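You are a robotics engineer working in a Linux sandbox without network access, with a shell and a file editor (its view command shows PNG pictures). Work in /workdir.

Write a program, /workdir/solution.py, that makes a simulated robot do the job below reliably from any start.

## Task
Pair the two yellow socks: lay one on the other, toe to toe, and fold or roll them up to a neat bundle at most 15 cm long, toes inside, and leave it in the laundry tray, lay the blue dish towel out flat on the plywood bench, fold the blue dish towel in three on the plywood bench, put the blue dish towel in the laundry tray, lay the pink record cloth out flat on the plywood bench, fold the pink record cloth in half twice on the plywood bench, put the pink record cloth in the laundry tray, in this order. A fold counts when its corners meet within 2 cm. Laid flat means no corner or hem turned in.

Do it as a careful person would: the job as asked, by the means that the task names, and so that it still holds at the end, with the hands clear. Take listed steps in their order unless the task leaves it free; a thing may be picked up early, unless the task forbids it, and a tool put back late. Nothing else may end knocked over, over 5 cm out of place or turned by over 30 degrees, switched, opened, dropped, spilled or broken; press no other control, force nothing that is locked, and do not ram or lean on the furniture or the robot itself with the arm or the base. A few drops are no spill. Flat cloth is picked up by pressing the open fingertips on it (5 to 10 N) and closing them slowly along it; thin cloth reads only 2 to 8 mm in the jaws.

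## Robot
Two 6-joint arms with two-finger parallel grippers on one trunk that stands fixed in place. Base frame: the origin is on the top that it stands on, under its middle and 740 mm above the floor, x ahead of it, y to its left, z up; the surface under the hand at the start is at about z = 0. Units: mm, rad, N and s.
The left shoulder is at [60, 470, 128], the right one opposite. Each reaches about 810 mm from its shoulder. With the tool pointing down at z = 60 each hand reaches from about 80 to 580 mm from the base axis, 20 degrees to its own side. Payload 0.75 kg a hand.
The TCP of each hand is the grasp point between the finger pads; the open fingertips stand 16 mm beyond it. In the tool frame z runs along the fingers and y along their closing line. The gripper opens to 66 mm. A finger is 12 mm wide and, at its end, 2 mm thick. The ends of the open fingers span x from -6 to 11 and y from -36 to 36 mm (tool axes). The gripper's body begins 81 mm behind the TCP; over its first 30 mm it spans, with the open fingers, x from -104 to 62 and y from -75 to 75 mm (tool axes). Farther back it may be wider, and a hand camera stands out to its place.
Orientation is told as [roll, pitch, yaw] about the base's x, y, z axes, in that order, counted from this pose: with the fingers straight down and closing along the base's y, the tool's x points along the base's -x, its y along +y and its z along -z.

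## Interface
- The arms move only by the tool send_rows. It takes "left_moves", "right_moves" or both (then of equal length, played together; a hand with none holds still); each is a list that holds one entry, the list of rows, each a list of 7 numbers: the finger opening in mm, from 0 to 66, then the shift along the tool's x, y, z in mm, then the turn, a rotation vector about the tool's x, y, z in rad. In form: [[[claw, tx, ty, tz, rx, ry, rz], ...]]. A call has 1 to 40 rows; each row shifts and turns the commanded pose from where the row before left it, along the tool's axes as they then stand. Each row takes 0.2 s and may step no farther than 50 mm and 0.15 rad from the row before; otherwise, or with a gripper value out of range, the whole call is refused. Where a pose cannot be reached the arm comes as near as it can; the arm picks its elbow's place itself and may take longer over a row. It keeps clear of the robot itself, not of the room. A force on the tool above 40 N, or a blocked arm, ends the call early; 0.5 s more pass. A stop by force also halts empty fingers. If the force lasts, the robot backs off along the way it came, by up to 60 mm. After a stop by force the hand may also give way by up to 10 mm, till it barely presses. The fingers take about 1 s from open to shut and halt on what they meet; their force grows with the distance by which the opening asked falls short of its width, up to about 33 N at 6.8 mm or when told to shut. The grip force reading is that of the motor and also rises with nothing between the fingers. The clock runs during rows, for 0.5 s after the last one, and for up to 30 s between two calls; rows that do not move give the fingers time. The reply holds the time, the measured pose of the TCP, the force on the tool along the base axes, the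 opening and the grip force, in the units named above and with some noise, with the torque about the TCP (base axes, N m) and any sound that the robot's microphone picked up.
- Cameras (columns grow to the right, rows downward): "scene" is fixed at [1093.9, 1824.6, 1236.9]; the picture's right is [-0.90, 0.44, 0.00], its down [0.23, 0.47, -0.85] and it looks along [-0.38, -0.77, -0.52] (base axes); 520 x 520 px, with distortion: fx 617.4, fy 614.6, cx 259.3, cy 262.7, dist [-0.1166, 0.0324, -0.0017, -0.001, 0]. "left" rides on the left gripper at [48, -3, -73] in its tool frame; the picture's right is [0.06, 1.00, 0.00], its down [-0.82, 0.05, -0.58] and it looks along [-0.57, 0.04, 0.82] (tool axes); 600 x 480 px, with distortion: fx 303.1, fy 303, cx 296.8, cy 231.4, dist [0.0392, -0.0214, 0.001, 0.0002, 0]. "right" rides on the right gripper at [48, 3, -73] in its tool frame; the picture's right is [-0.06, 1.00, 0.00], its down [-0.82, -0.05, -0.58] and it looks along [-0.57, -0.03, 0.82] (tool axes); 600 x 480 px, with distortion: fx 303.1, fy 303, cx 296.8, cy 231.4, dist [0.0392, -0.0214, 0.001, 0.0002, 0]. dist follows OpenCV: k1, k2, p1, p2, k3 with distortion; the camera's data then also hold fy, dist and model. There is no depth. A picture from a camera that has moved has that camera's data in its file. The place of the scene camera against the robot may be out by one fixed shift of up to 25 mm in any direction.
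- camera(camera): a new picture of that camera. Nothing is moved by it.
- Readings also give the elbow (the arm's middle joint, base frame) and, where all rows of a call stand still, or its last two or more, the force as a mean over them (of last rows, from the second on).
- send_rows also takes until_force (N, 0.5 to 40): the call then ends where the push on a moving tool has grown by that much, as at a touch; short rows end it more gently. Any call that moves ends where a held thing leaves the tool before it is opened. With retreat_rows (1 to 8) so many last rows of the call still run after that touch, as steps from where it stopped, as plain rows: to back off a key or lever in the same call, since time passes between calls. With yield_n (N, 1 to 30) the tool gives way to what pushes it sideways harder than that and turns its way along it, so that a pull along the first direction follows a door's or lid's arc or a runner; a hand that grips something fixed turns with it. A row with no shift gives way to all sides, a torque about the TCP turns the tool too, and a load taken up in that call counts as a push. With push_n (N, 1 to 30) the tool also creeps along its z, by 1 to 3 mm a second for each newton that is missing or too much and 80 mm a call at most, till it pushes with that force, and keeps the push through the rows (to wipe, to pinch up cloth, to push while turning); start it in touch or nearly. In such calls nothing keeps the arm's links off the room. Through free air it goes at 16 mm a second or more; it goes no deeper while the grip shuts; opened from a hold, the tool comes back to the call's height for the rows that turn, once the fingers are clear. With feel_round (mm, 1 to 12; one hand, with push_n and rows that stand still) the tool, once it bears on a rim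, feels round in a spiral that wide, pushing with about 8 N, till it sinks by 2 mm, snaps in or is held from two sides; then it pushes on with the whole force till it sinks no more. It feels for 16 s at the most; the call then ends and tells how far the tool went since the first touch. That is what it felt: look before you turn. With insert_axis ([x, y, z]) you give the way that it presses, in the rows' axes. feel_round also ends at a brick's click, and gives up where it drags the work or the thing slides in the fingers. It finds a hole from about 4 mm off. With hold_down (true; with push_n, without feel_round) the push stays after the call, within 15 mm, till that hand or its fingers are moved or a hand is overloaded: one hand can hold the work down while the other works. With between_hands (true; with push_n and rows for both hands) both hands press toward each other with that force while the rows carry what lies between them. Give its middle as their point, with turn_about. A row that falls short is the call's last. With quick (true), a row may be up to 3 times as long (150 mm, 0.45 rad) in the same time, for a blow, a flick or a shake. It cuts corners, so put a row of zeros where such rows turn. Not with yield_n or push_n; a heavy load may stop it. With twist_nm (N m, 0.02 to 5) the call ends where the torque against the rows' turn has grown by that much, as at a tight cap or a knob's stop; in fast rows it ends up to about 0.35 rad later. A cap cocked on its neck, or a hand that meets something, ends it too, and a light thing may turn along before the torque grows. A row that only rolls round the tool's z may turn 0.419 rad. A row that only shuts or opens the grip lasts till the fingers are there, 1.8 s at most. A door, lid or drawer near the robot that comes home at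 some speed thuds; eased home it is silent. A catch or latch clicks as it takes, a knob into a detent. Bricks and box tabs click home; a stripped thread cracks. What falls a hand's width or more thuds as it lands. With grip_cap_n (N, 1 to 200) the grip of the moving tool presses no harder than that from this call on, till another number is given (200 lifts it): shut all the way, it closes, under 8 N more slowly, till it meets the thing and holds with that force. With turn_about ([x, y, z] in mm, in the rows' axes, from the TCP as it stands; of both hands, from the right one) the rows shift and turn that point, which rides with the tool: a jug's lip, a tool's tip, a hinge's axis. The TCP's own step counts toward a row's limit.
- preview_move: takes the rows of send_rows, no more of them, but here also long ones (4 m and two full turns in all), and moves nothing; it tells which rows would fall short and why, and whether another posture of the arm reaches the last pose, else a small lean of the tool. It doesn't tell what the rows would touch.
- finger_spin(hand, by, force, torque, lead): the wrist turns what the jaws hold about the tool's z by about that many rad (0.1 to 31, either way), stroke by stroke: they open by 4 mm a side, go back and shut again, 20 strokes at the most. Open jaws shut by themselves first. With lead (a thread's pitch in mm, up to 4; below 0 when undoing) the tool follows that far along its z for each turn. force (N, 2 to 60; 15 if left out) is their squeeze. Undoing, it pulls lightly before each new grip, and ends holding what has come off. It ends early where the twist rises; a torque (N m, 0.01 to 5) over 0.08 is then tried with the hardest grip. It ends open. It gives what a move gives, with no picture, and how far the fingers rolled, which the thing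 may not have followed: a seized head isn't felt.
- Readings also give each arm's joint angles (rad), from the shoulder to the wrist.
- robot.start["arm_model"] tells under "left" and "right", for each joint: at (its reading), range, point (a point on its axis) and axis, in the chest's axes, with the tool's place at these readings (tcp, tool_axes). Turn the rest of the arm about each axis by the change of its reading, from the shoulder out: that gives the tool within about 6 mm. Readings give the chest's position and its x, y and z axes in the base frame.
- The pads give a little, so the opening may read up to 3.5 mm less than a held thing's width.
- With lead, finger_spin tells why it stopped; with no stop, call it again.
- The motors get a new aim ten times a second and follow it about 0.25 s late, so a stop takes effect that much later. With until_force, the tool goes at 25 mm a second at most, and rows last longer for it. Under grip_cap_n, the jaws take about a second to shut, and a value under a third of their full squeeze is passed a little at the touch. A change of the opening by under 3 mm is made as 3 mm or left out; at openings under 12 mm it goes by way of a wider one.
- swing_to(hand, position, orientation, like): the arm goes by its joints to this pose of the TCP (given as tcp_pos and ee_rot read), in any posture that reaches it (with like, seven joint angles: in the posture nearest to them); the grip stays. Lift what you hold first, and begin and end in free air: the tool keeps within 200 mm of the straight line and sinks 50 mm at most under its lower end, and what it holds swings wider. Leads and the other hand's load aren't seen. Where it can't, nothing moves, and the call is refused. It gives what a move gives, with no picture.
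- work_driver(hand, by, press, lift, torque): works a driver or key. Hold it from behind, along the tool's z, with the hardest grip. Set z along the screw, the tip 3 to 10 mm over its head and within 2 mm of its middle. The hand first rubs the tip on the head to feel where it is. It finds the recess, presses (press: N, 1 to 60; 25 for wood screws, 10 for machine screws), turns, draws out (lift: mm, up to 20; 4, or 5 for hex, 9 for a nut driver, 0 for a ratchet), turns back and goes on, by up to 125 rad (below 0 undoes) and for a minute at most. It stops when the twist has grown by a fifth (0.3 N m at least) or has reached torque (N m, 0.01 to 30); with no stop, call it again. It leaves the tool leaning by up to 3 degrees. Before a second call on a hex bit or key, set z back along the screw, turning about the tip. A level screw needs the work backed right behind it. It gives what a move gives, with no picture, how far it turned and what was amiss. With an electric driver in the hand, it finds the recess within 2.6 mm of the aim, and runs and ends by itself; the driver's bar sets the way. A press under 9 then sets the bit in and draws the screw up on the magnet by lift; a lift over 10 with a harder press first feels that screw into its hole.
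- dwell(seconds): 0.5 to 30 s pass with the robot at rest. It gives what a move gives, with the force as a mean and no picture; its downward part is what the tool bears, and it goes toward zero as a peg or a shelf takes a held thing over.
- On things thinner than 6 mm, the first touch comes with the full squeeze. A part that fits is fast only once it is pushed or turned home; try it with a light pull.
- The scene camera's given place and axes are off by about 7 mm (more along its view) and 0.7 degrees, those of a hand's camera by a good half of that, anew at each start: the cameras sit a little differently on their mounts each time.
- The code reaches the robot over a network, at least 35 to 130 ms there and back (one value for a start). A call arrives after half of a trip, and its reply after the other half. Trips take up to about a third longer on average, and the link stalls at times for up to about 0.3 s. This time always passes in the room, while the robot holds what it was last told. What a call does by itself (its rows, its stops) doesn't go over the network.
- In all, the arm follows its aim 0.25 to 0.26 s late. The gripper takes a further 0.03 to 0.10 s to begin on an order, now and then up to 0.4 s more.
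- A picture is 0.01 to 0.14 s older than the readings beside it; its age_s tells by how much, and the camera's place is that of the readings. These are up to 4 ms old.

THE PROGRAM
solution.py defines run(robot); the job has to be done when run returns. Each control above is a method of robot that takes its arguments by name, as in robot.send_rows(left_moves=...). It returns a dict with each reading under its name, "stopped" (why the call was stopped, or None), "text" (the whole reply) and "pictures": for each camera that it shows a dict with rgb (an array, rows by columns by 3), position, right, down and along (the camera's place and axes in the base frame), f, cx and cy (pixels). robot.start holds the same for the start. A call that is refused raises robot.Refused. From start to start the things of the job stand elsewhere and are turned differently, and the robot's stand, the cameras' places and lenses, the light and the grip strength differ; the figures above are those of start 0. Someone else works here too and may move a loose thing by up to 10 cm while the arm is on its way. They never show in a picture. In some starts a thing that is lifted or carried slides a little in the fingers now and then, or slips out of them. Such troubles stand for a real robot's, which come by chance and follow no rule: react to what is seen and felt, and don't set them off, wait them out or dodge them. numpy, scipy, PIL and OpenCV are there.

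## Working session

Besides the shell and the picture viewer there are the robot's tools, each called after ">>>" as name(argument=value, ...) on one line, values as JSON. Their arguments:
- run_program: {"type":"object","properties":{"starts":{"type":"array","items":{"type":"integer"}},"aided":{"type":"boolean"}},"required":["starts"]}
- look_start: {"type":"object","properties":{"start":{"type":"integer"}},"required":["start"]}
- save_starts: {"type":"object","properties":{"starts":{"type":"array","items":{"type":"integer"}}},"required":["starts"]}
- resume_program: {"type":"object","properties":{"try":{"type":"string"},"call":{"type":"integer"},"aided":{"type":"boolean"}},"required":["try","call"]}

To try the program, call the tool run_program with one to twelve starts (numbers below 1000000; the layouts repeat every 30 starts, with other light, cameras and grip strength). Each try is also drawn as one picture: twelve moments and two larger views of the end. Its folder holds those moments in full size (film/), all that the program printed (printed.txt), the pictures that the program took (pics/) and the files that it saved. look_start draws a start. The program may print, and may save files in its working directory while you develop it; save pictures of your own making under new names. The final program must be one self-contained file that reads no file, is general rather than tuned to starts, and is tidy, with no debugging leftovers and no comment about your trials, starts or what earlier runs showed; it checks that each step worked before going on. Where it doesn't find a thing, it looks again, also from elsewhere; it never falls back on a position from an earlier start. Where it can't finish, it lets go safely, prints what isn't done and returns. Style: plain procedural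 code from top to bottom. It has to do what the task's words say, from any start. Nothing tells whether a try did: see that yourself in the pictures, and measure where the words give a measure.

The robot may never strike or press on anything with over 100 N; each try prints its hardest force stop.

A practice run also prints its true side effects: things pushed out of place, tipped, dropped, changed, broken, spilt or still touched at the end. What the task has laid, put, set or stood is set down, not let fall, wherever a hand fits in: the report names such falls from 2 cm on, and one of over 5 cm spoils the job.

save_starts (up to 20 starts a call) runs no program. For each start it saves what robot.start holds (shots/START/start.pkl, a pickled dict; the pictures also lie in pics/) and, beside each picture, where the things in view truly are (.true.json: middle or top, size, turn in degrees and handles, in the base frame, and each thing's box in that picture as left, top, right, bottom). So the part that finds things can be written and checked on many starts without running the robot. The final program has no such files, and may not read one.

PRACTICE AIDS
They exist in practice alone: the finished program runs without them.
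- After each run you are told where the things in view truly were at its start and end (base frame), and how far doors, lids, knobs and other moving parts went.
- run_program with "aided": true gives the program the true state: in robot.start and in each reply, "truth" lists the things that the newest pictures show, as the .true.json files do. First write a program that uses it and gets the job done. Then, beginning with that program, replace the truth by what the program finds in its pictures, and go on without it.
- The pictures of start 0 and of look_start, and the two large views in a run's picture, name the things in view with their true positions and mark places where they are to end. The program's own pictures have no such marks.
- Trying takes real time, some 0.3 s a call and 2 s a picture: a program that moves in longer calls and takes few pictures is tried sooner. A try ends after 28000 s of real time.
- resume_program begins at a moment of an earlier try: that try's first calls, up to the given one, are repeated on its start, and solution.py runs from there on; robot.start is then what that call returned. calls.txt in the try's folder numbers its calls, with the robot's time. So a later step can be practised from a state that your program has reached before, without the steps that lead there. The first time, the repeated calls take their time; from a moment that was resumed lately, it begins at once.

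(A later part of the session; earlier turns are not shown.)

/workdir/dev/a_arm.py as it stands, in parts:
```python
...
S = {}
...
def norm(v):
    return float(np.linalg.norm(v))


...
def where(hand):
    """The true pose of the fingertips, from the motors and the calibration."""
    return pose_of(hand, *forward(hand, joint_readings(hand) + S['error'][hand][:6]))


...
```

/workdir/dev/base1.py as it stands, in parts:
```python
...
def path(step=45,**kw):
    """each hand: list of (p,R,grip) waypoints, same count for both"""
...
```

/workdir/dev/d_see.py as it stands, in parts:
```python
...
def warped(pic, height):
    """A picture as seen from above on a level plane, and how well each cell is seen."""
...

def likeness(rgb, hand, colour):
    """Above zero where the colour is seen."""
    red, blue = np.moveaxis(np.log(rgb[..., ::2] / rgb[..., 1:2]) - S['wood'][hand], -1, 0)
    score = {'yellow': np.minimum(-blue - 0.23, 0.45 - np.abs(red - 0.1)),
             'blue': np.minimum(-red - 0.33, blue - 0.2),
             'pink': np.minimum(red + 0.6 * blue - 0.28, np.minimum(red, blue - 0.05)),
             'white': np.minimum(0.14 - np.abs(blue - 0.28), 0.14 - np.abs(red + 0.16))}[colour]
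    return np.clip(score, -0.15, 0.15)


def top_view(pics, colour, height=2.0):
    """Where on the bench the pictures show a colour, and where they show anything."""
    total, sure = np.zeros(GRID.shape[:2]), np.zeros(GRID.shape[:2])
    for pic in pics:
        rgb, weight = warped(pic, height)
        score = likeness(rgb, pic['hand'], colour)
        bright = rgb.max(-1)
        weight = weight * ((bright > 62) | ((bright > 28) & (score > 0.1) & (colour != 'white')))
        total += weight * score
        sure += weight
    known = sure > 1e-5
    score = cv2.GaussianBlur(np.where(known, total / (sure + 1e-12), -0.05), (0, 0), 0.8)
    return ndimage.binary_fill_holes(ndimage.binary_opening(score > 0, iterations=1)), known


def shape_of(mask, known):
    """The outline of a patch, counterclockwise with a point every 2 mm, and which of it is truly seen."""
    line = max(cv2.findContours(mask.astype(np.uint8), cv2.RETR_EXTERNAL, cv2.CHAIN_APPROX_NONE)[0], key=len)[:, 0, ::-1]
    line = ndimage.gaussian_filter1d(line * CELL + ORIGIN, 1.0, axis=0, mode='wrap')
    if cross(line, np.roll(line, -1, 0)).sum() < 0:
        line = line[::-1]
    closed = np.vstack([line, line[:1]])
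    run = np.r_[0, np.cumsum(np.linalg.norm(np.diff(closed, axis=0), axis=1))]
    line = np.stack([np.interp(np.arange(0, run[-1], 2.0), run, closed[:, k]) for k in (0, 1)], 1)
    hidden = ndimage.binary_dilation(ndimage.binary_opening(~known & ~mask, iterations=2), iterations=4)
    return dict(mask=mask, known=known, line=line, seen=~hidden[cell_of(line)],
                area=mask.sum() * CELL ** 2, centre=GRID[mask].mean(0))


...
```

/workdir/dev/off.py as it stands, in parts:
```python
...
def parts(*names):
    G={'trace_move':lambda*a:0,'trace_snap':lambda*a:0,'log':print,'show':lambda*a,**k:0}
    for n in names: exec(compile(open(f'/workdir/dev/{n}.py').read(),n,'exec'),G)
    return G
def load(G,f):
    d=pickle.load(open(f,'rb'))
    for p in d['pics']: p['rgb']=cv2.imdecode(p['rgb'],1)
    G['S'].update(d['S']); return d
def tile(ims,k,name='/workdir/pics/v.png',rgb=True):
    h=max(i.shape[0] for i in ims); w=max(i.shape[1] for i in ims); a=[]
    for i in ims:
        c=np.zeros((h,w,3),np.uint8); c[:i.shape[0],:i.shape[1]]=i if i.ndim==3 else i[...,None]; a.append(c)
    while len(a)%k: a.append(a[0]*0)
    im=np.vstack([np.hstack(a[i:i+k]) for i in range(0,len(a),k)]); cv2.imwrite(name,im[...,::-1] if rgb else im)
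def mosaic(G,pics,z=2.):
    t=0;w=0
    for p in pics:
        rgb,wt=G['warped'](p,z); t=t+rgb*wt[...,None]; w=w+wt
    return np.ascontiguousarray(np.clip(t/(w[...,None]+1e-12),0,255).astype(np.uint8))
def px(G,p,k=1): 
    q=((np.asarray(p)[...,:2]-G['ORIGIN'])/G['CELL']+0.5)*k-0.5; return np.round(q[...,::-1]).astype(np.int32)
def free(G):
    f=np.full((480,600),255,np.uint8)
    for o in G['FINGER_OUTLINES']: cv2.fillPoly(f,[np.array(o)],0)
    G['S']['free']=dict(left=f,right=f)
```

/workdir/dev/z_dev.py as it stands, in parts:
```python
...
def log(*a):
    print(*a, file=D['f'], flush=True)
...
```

View /workdir/pics/v.png

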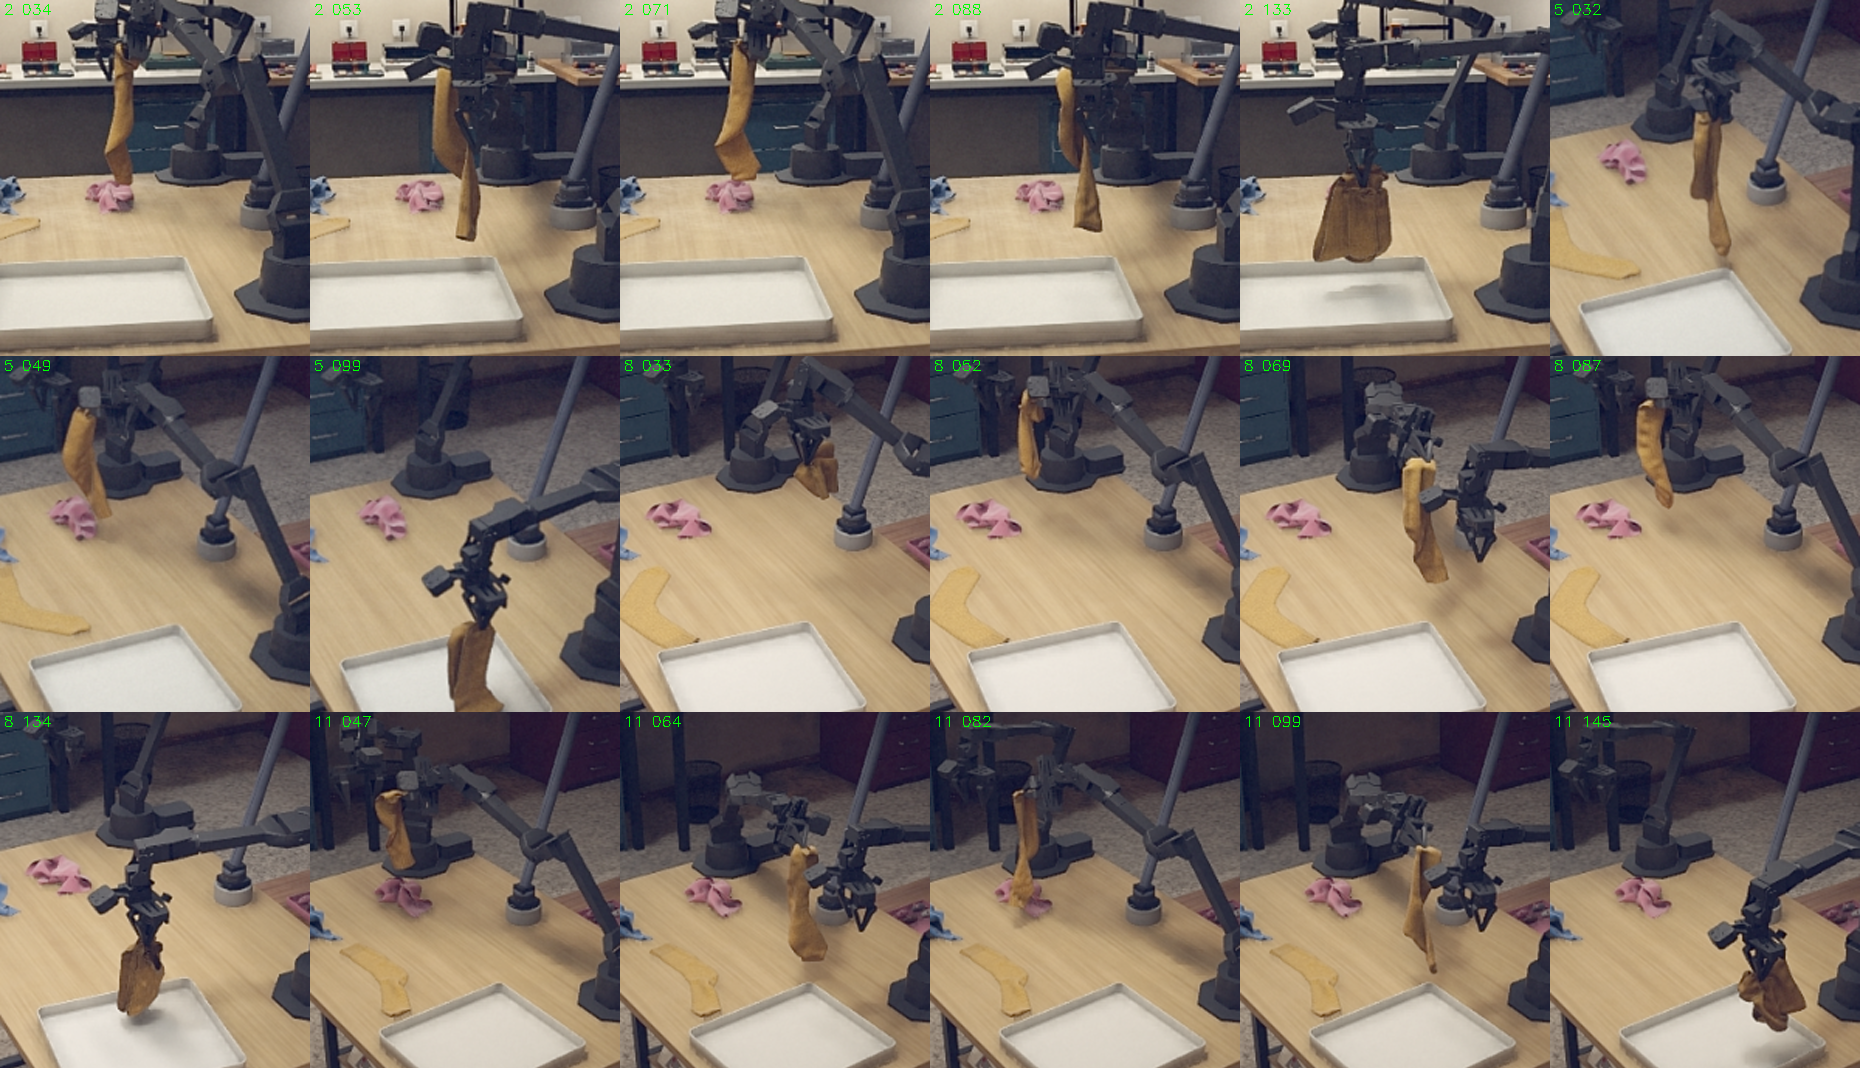

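```bash
cd /workdir; tail -22 runs/010_start3/log.txt | head -8 | cut -c1-330; echo; grep -a -B3 "Traceback" runs/010_start10/log.txt | cut -c1-330; echo; grep -a -n -A14 "RES pinch 56 {'left'" runs/010_start7/log.txt | cut -c1-250; echo; for s in 6 0; do grep -a -E "taut|RES gap|RES diagonal" runs/010_start$s/log.txt | awk '{printf "%s; ", $0} /RES/{print ""}' | sed 's/    taut //g' | cut -c1-420; done; grep -a -h -o -E "real=[0-9]+ [a-zA-Z][^|]*" runs/010_start*/log.txt | cut -d' ' -f2- | sed 's/[0-9.]\+/N/g' | sort | uniq -c | sort -rn | cut -c1-250 | head
```

```text
[54] rows=4 t=63.1 real=413  | l [273. 439. 259.] [-0.29 -0.   -0.01] lag[ 3. -1. -1.] Fz=-0.5 op=64.4/0.1
[55] rows=34 t=70.5 real=470  | r [ 558. -312.   28.] [ 0.72 -0.01  0.01] lag[-3. -2. -2.] Fz=0.1 op=0.0/21.8
[56] rows=5 t=71.5 real=474 stopped in row 1 (right hand): the held thing left the tool; the commanded pose is now the measured one stopped in row 1 (right hand): the held thing left the tool; the commanded pose is now the measured one | l [272. 439. 260.] [-0.31 -0.   -0.01] lag[-54. 192. -90.] Fz=-1.7 op=64.4/0.0
Traceback (most recent call last):
  File "solution.py", line 668, in run
    try: main(robot)
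         ~~~~^^^^^^^
  File "solution.py", line 835, in main

[163] cam right
RES laid area 27272.0 view 15 [[221, 69, 20], [458, 124, 17], [436, -37, 1], [373, 104, 1]] open 0.39 top 27.0
[164] rows=5 t=227.7 real=1202 stopped in row 4 (left hand): the arm was blocked (arm near the other arm); the commanded pose is now the measured one left hand out of reach, approached as far as the arm can: row 4 (row 4: the arm would meet the other arm; short by 56.0 mm and 0.07 rad) right hand out of reach, approached as far 
Traceback (most recent call last):

119:RES pinch 56 {'left': 'err=[ 1. -2.] z=6 F=9.3 2.0/33.1 dt=2.4 -> 1.9/32.8'}
120-[99] rows=11 t=140.8 real=997  | l [281.  81. 263.] [-1.58 -0.01 -0.59] lag[ 1. -4. -7.] Fz=1.2 op=1.9/33.4 | r [278. -69. 264.] [1.57 0.   0.58] lag[-2. -3. -6.] Fz=-2.9 op=66.0/0.1
121-    taut 152 150 [-5.6, -4.4]
122-[100] rows=1 t=141.5 real=1003  | l [283.  89. 263.] [-1.57 -0.   -0.58] lag[ 2. -4. -7.] Fz=0.7 op=1.9/32.9 | r [279. -70. 263.] [ 1.58 -0.    0.58] lag[-1.  3. -7.] Fz=2.0 op=66.0/0.0
123-    taut 166 159 [-5.4, 4.8]
124-[101] rows=1 t=142.2 real=1007  | l [282.  96. 263.] [-1.58 -0.   -0.58] lag[ 2. -4. -6.] Fz=1.7 op=1.9/32.6 | r [281. -77. 263.] [1.58 0.   0.58] lag[ 1.  3. -8.] Fz=0.7 op=66.0/0.1
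125-    taut 180 173 [-4.2, 5.3]
126-[102] rows=1 t=143.0 real=1012  | l [282. 104. 264.] [-1.58 -0.   -0.58] lag[ 2. -3. -7.] Fz=1.8 op=1.9/33.0 | r [280. -83. 263.] [1.58 0.   0.58] lag[ 1.  3. -7.] Fz=1.2 op=66.0/0.1
127-    taut 194 187 [-5.5, 5.2]
128-[103] rows=1 t=143.7 real=1019  | l [282. 111. 265.] [-1.58 -0.   -0.58] lag[ 2. -3. -5.] Fz=1.4 op=1.9/33.2 | r [281. -91. 263.] [1.58 0.   0.58] lag[ 1.  4. -7.] Fz=2.0 op=66.0/0.1
129-    taut 208 202 [-4.8, 5.1]
130-[104] rows=1 t=144.5 real=1026  | l [283. 117. 264.] [-1.58 -0.01 -0.58] lag[ 3. -3. -6.] Fz=1.8 op=1.9/33.3 | r [281. -98. 263.] [1.58 0.   0.58] lag[ 1.  3. -7.] Fz=2.0 op=66.0/0.1
131-    taut 222 215 [-5.1, 4.7]
132-[105] rows=1 t=145.2 real=1031  | l [283. 125. 265.] [-1.57 -0.   -0.59] lag[ 2. -4. -5.] Fz=1.4 op=1.9/32.7 | r [ 281. -105.  265.] [1.58 0.   0.58] lag[ 0.  3. -6.] Fz=1.1 op=66.0/0.1
133-    taut 236 229 [-4.4, 4.0]

308 307 [-4.1, 3.7]; 322 318 [-5.1, 5.1]; 336 331 [-4.9, 5.2]; 350 345 [-4.5, 4.8]; 364 359 [-3.3, 4.1]; 378 374 [-3.2, 4.5]; 392 387 [-3.6, 4.2]; 406 401 [-3.4, 3.5]; 420 415 [-4.4, 4.6]; 434 427 [-3.7, 5.3]; 448 440 [-5.4, 5.5]; 462 451 [-6.1, 6.6]; RES diagonal 451.24796954699536; 
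170 163 [0.6, 7.4]; 184 174 [-10.0, -5.8]; 198 180 [2.8, 10.6]; RES gap 179.72976212820615; 
170 160 [-7.5, 7.6]; 184 177 [4.8, 9.6]; 198 192 [4.9, -4.9]; 212 206 [-7.8, -7.1]; 226 218 [5.1, 9.3]; 240 234 [-8.4, -6.3]; 254 245 [4.7, 10.0]; 268 249 [-10.9, -2.3]; RES gap 249.38220357428122; 
170 179 [11.2, -12.2]; 184 182 [-6.5, 3.5]; 198 189 [-7.9, 9.4]; RES gap 188.70784200512082; 
170 163 [-5.5, 1.4]; 184 177 [2.4, 8.9]; 198 195 [4.6, -7.4]; 212 205 [-8.5, -7.0]; 226 220 [6.1, 8.1]; 240 234 [-8.3, -4.2]; 254 240 [-2.0, 10.8]; RES gap 240.49988617095022; 
307 307 [-4.1, 4.1]; 321 319 [-4.2, 4.7]; 335 332 [-3.8, 4.3]; 349 345 [-3.6, 4.2]; 363 359 [-3.7, 3.8]; 377 374 [-3.9, 4.4]; 391 388 [-4.6, 3.9]; 405 402 [-3.5, 3.8]; 419 416 [-4.0, 3.7]; 433 432 [-3.7, 4.0]; 447 447 [-2.9, 3.4]; 461 459 [-4.0, 3.3]; 475 471 [-3.4, 3.9]; 489 484 [-4.4, 5.4]; 503 495 [-5.1, 6.4]; RES diagonal 495.04369873371854; 
170 167 [4.4, -5.8]; 184 181 [3.3, -4.3]; 198 194 [-10.1, -5.9]; 212 207 [6.8, 9.7]; 226 225 [7.0, -5.8]; 240 237 [-8.7, -7.4]; 254 250 [2.4, 9.6]; 268 268 [1.7, -6.2]; 282 280 [-8.2, -5.8]; RES gap 279.68007021649026; 
170 171 [6.1, -5.1]; 184 177 [-9.2, 10.4]; 198 193 [3.8, -3.5]; 212 210 [2.7, -7.5]; 226 219 [-7.2, 10.0]; 240 239 [5.5, -2.0]; 254 250 [-8.9, -6.6]; 268 262 [4.5, 9.0]; 282 278 [-8.9, -6.2]; RES gap 277.7165836145348; 
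170 171 [8.3, -7.9]; 184 177 [-9.5, 9.7]; 198 191 [-9.6, -0.8]; 212 206 [-9.8, -4.8]; 226 218 [-9.4, 9.2]; 240 233 [-9.4, 9.2]; 254 247 [-7.6, 8.9]; 268 260 [-8.6, 9.1]; 282 272 [-8.3, 9.3]; RES gap 271.8180876322245; 
170 170 [8.6, 0.4]; 184 182 [7.8, -7.2]; 198 191 [-9.3, 10.4]; 212 208 [3.3, -4.5]; 226 221 [-8.7, -4.4]; 240 232 [-9.0, 5.4]; 254 249 [-8.5, -0.5]; 268 260 [-8.7, 8.9]; 282 275 [-7.6, 8.9]; RES gap 274.97052800992805; 
      2 stopped in row N (right hand): the held thing left the tool; the commanded pose is now the measured one stopped in row N (right hand): the held thing left the tool; the commanded pose is now the measured one 
      1 stopped in row N (left hand): the force on the tool passed its limit at N N (the readings are from after the stop); the commanded pose is now the measured one stops so far: N, the hardest at N N stopped in row N (left hand): the force on the 
      1 stopped in row N (left hand): the arm was blocked (arm near the other arm); the commanded pose is now the measured one left hand out of reach, approached as far as the arm can: row N (row N: the arm would meet the other arm; short by N mm and
```

```bash
cd /workdir; for s in 2 5 8 11; do grep -a -E "RES transfer|RES foot|RES bundle" runs/010_start$s/log.txt | cut -c1-250; done; python3 - <<'E'
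import cv2,glob,numpy as np
ims=[]
for s in (2,5,8,11):
    f=sorted(glob.glob(f'/workdir/runs/010_start{s}/pics/*left.png'))
    ims.append(cv2.imread(f[-1])[:400,80:540])
for s in (2,5,8,11):
    f=sorted(glob.glob(f'/workdir/runs/010_start{s}/pics/*left.png'))
    ims.append(cv2.resize(cv2.imread(f[-2 ])[:260,180:480],(460,400),interpolation=cv2.INTER_CUBIC))
for s in (2,5,8,11):
    f=sorted(glob.glob(f'/workdir/runs/010_start{s}/pics/*right.png'))
    ims.append(cv2.resize(cv2.imread(f[-3])[:260,150:450],(460,400),interpolation=cv2.INTER_CUBIC))
cv2.imwrite('/workdir/pics/v.png',np.vstack([np.hstack(ims[i:i+4]) for i in range(0,len(ims),4)]))
E
ls runs/010_start2/film
```

```text
RES transfer view 6 [[267, -171, 20], [338, -14, 1], [298, 182, 2], [241, 162, 10]] open 0.81 top 29.0 [[260, -153, 7], [283, -19, 1], [254, 146, 2], [276, 145, 5]] open 0.72 top 29.0
RES foot folded view 7 [[252, 170, 8], [341, -2, 13], [294, 164, 2], [234, 142, 7]] open 0.5 top 25.0 [[246, 133, 31], [286, -19, 22], [248, 127, 1], [271, 126, 4]] open 0.46 top 43.0
RES bundle view 8 [[350, 334, 20], [417, 473, 11], [382, 364, 31], [325, 363, 31]] open 0.42 top 50.0 [[343, 343, 12], [381, 428, 5], [332, 404, 37], [351, 401, 42]] open 0.4 top 49.0
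RES transfer view 4 [[272, 251, 2], [300, 76, 4], [238, -122, 2], [179, -89, 18]] open 0.87 top 33.0 [[260, 245, 3], [305, 50, 1], [198, -103, 2], [211, -77, 2]] open 0.86 top 20.0
RES foot folded view 5 [[207, -106, 19], [299, 59, 29], [237, -98, 2], [177, -61, 14]] open 0.51 top 33.0 [[195, -68, 30], [309, 66, 7], [197, -79, 2], [211, -55, 1]] open 0.5 top 35.0
RES bundle view 6 [[395, 456, 62], [447, 486, 15], [405, 445, 49], [375, 478, 43]] open 0.29 top 64.0 [[394, 519, 25], [464, 508, 8], [413, 417, 6], [376, 420, 5]] open 0.45 top 33.0
RES transfer view 6 [[254, -109, 13], [325, 39, 1], [301, 239, 2], [239, 221, 10]] open 0.78 top 30.0 [[251, -96, 3], [283, 74, 1], [293, 217, 3], [239, 210, 5]] open 0.72 top 23.0
RES foot folded view 7 [[277, 211, 26], [336, 35, 14], [292, 220, 2], [231, 197, 10]] open 0.49 top 32.0 [[272, 154, 43], [276, 45, 1], [286, 198, 2], [231, 187, 5]] open 0.42 top 44.0
RES bundle view 8 [[442, 412, 69], [492, 372, 24], [460, 429, 56], [406, 414, 56]] open 0.27 top 74.0 [[439, 377, 44], [439, 351, 13], [452, 413, 45], [406, 423, 46]] open 0.34 top 55.0
RES transfer view 2 [[548, 222, 7], [423, 82, 3], [446, -132, 3], [516, -113, 6]] open 0.92 top 17.0 [[121, 291, 8], [212, 225, 1], [234, 270, 2], [214, 210, 13]] open 0.38 top 43.0
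RES transfer view 7 [[282, 178, 9], [199, 23, 1], [237, -171, 2], [300, -149, 17]] open 0.79 top 24.0 [[289, 148, 5], [285, 3, 1], [249, -153, 1], [292, -137, 14]] open 0.65 top 27.0
RES foot folded view 8 [[242, -185, 9], [208, -9, 27], [239, -165, 2], [307, -147, 4]] open 0.53 top 38.0 [[271, -150, 29], [301, -11, 31], [252, -147, 1], [304, -136, 5]] open 0.53 top 39.0
RES bundle view 9 [[364, 458, 42], [301, 471, 5], [357, 482, 38], [424, 474, 33]] open 0.37 top 57.0 [[413, 443, 60], [371, 478, 5], [374, 485, 35], [418, 467, 32]] open 0.36 top 73.0
00_0s.png
01_14s.png
02_30s.png
03_40s.png
04_55s.png
05_65s.png
06_82s.png
07_92s.png
08_108s.png
09_122s.png
10_148s.png
11_159s.png
```

View /workdir/pics/v.png

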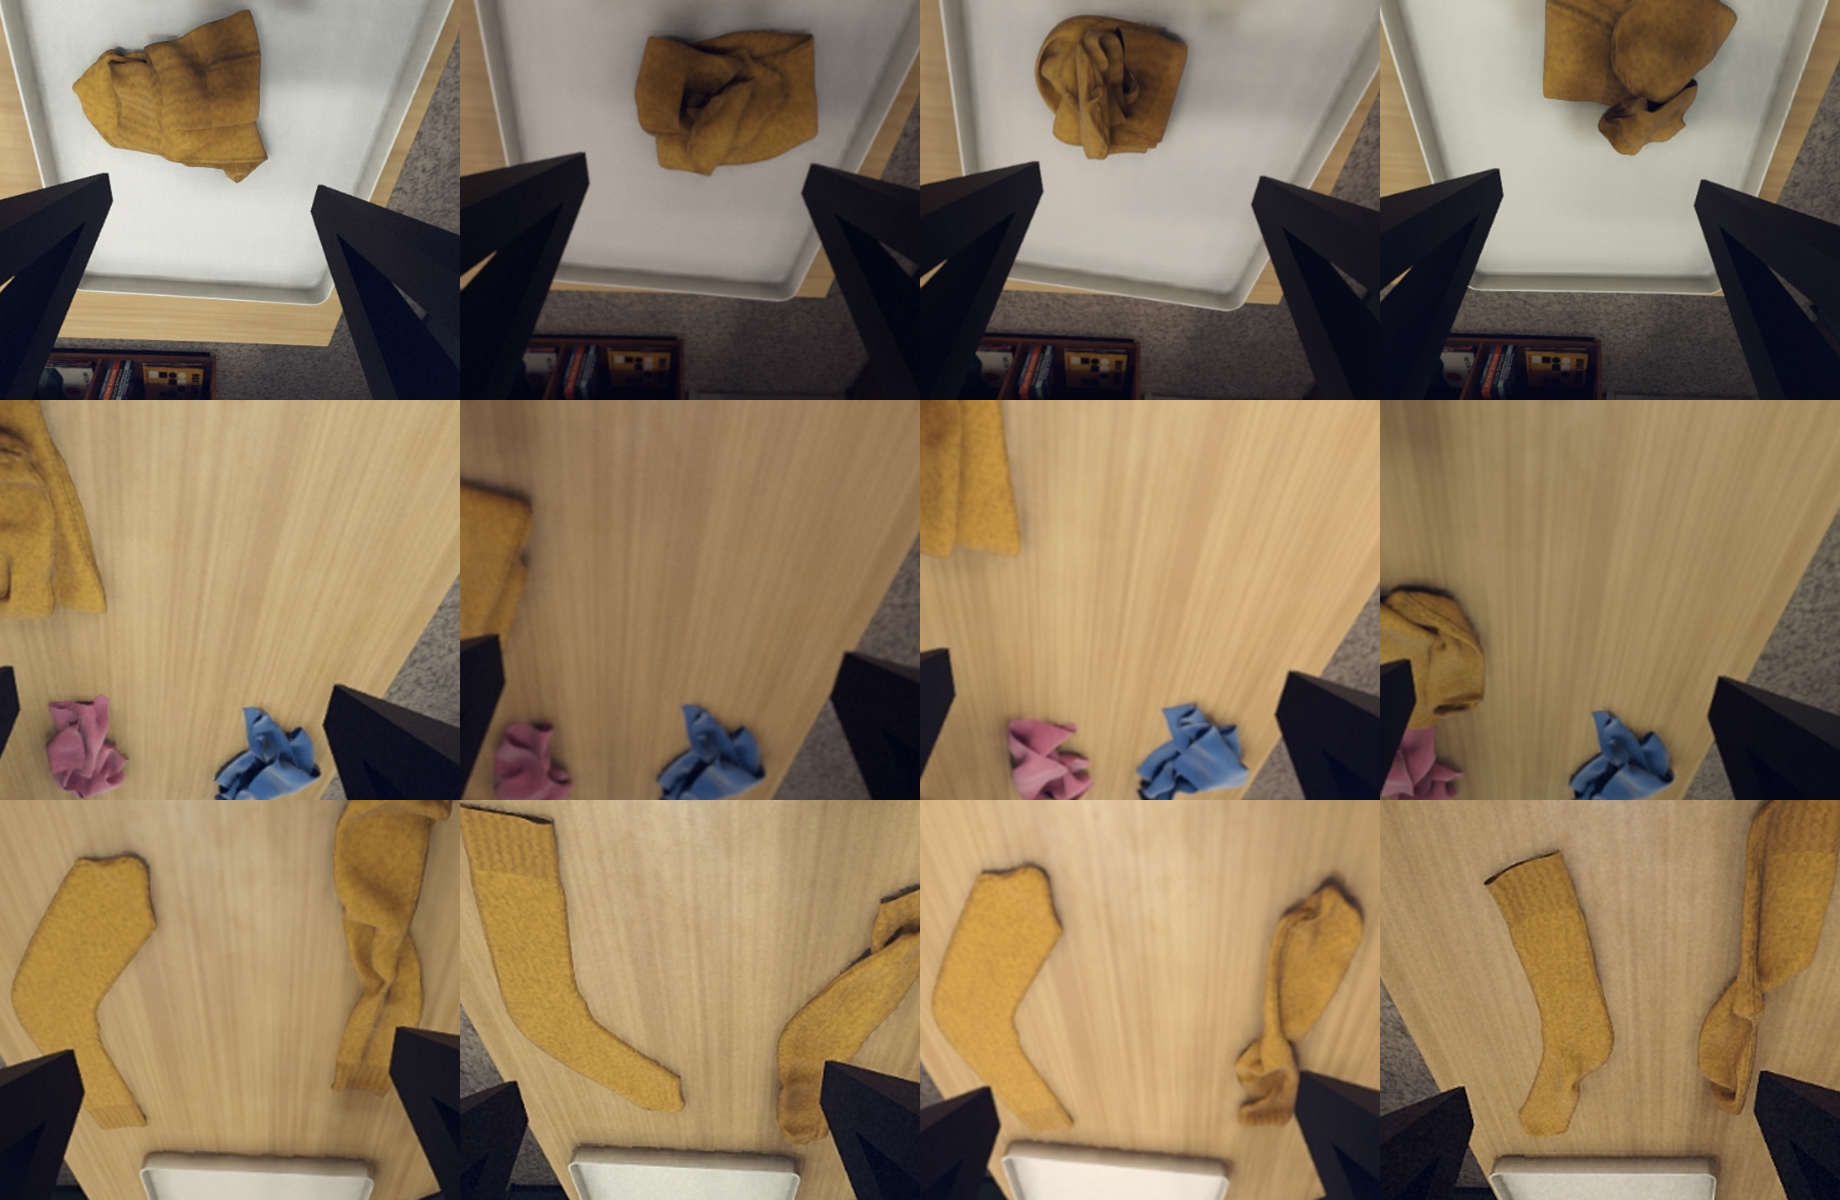

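```bash
cd /workdir; python3 - <<'E'
import re
s=open('dev/d_see.py').read()
a=s.index('def likeness'); b=s.index('def shape_of')
s=s[:a]+'''def likeness(rgb, hand, colour):
    """Above zero where the colour is seen."""
    red, blue = np.moveaxis(np.log(rgb[..., ::2] / rgb[..., 1:2]) - S['wood'][hand], -1, 0)
    if colour == 'yellow':
        score = np.minimum(-blue - 0.23, 0.45 - np.abs(red - 0.1))
    elif colour == 'blue':
        score = np.minimum(-red - 0.33, blue - 0.2)
    elif colour == 'pink':
        score = np.minimum(red + 0.6 * blue - 0.28, np.minimum(red, blue - 0.05))
    else:
        wood = np.r_[rgb[..., 1][(np.abs(red) < 0.06) & (np.abs(blue) < 0.08) & (rgb[..., 1] > 40)], 130]
        bright = np.log(rgb[..., 1] / np.median(wood))
        score = np.minimum(np.minimum(0.17 - np.abs(blue - 0.3), 0.16 - np.abs(red + 0.16)), bright + 0.2)
    return np.clip(score, -0.15, 0.15)


def top_view(pics, colour, height):
    """Where on the bench the pictures show a colour, and where they show anything."""
    for pic in pics:
        if (colour, height) not in pic:
            rgb, weight = warped(pic, height)
            seen = weight > 0
            rgb, score = rgb[seen], np.zeros_like(weight)
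            score[seen] = likeness(rgb, pic['hand'], colour)
            bright = rgb.max(-1)
            weight[seen] *= (bright > 62) | ((bright > 28) & (score[seen] > 0.1))
            pic[colour, height] = weight * score, weight
    total, sure = np.sum([pic[colour, height] for pic in pics], 0)
    known = sure > 1e-5
    score = cv2.GaussianBlur(np.where(known, total / (sure + 1e-12), -0.05), (0, 0), 0.8)
    return ndimage.binary_fill_holes(ndimage.binary_opening(score > 0, iterations=1)), known


'''+s[b:]
open('dev/d_see.py','w').write(s)
E
cat > /tmp/t.py <<'E'
import sys,time; sys.path.insert(0,'/workdir/dev')
from off import *
G=parts('a_arm','b_cam','d_see'); free(G); ims=[]
for s in range(12):
    d=load(G,f'/workdir/runs/010_start{s}/v001_survey.pkl'); m=mosaic(G,d['pics'],20.)
    t=time.time(); P=G['patches'](d['pics'],'white',28.); t=time.time()-t
    r=cv2.minAreaRect(P[0]['line'].astype(np.float32)); T=d['truth']['laundry tray'][0]
    print(s,np.round(np.array(r[0])-T['centre'][:2]),np.round(r[1]),round(r[2]%90-T['yaw']%90,1),'seen',P[0]['seen'].mean().round(2),round(t,2),[round(p['area']) for p in P], 'yellow',[round(p['area']) for p in G['patches'](d['pics'],'yellow',4.)])
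    for p in P: cv2.polylines(m,[px(G,p['line'])],True,(255,0,0),1)
    for p in G['patches'](d['pics'],'yellow',4.): cv2.polylines(m,[px(G,p['line'])],True,(0,0,255),1)
    ims.append(m[:,190:])
tile(ims,4)
E
python3 /tmp/t.py; python3 - <<'E'
import json,numpy as np
for s in range(30):
    T=json.load(open(f'/workdir/shots/{s}/pics/000_scene.true.json'))['things']; K=sorted([t for t in T if t['name']=='yellow sock'],key=lambda t:-t['lies_open'])
    if len(K)<2: print(s,'?'); continue
    a,b=K; A=np.array(a['own_corners']+[a['neck']])[:,:2]; pts=np.vstack([np.linspace(A[i],A[j],30) for i,j in((0,1),(1,2),(2,3),(3,4),(4,0))]); B=np.array(b['corners']+b['own_corners'])[:,:2]
    print(s,int(a['centre'][0]),int(np.linalg.norm(pts[:,None]-B,axis=-1).min()),end=' | ')
E
```

```text
0 [ 1. 13.] [347. 362.] -0.5 seen 0.97 0.41 [117560, 6380, 2980] yellow [30508, 9456]
1 [15.  6.] [346. 362.] -0.5 seen 0.98 0.33 [118316, 3916, 2116] yellow [29876, 8992]
2 [5. 3.] [334. 360.] -0.4 seen 1.0 0.34 [112608, 6860, 2960, 2016] yellow [29396, 9496]
3 [2. 5.] [340. 363.] -0.1 seen 0.98 0.32 [118940, 7448, 2252] yellow [29248, 10280]
4 [1. 7.] [363. 342.] -1.0 seen 0.97 0.33 [116972, 5568, 1508] yellow [28604, 7904]
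5 [-1. 10.] [328. 358.] 0.5 seen 1.0 0.36 [114252, 6156] yellow [29644, 10048]
6 [-3.  4.] [330. 358.] -0.6 seen 1.0 0.32 [114396, 8556, 2612] yellow [30432, 10236]
7 [ 1. 10.] [359. 331.] 0.3 seen 0.99 0.33 [113200, 6252, 2360] yellow [30776, 9764]
8 [1. 2.] [324. 356.] 0.3 seen 1.0 0.39 [114632, 5528, 2232, 1776] yellow [29456, 9228]
9 [10.  0.] [358. 335.] -1.0 seen 1.0 0.33 [111692, 7896, 3072] yellow [41436]
10 [ 1. 15.] [354. 364.] 0.0 seen 1.0 0.35 [114136, 6616, 3520] yellow [30124, 7716]
11 [-5.  6.] [358. 334.] -0.3 seen 1.0 0.37 [114856, 7048] yellow [29512, 10056]
0 526 175 | 1 315 25 | 2 574 260 | 3 574 214 | 4 575 279 | 5 524 239 | 6 526 249 | 7 525 182 | 8 575 251 | 9 315 7 | 10 525 162 | 11 265 61 | 12 315 5 | 13 365 31 | 14 315 90 | 15 315 5 | 16 364 70 | 17 525 224 | 18 526 204 | 19 527 184 | 20 526 217 | 21 266 14 | 22 525 222 | 23 575 279 | 24 315 4 | 25 574 267 | 26 366 14 | 27 575 296 | 28 575 188 | 29 365 10 | 
```

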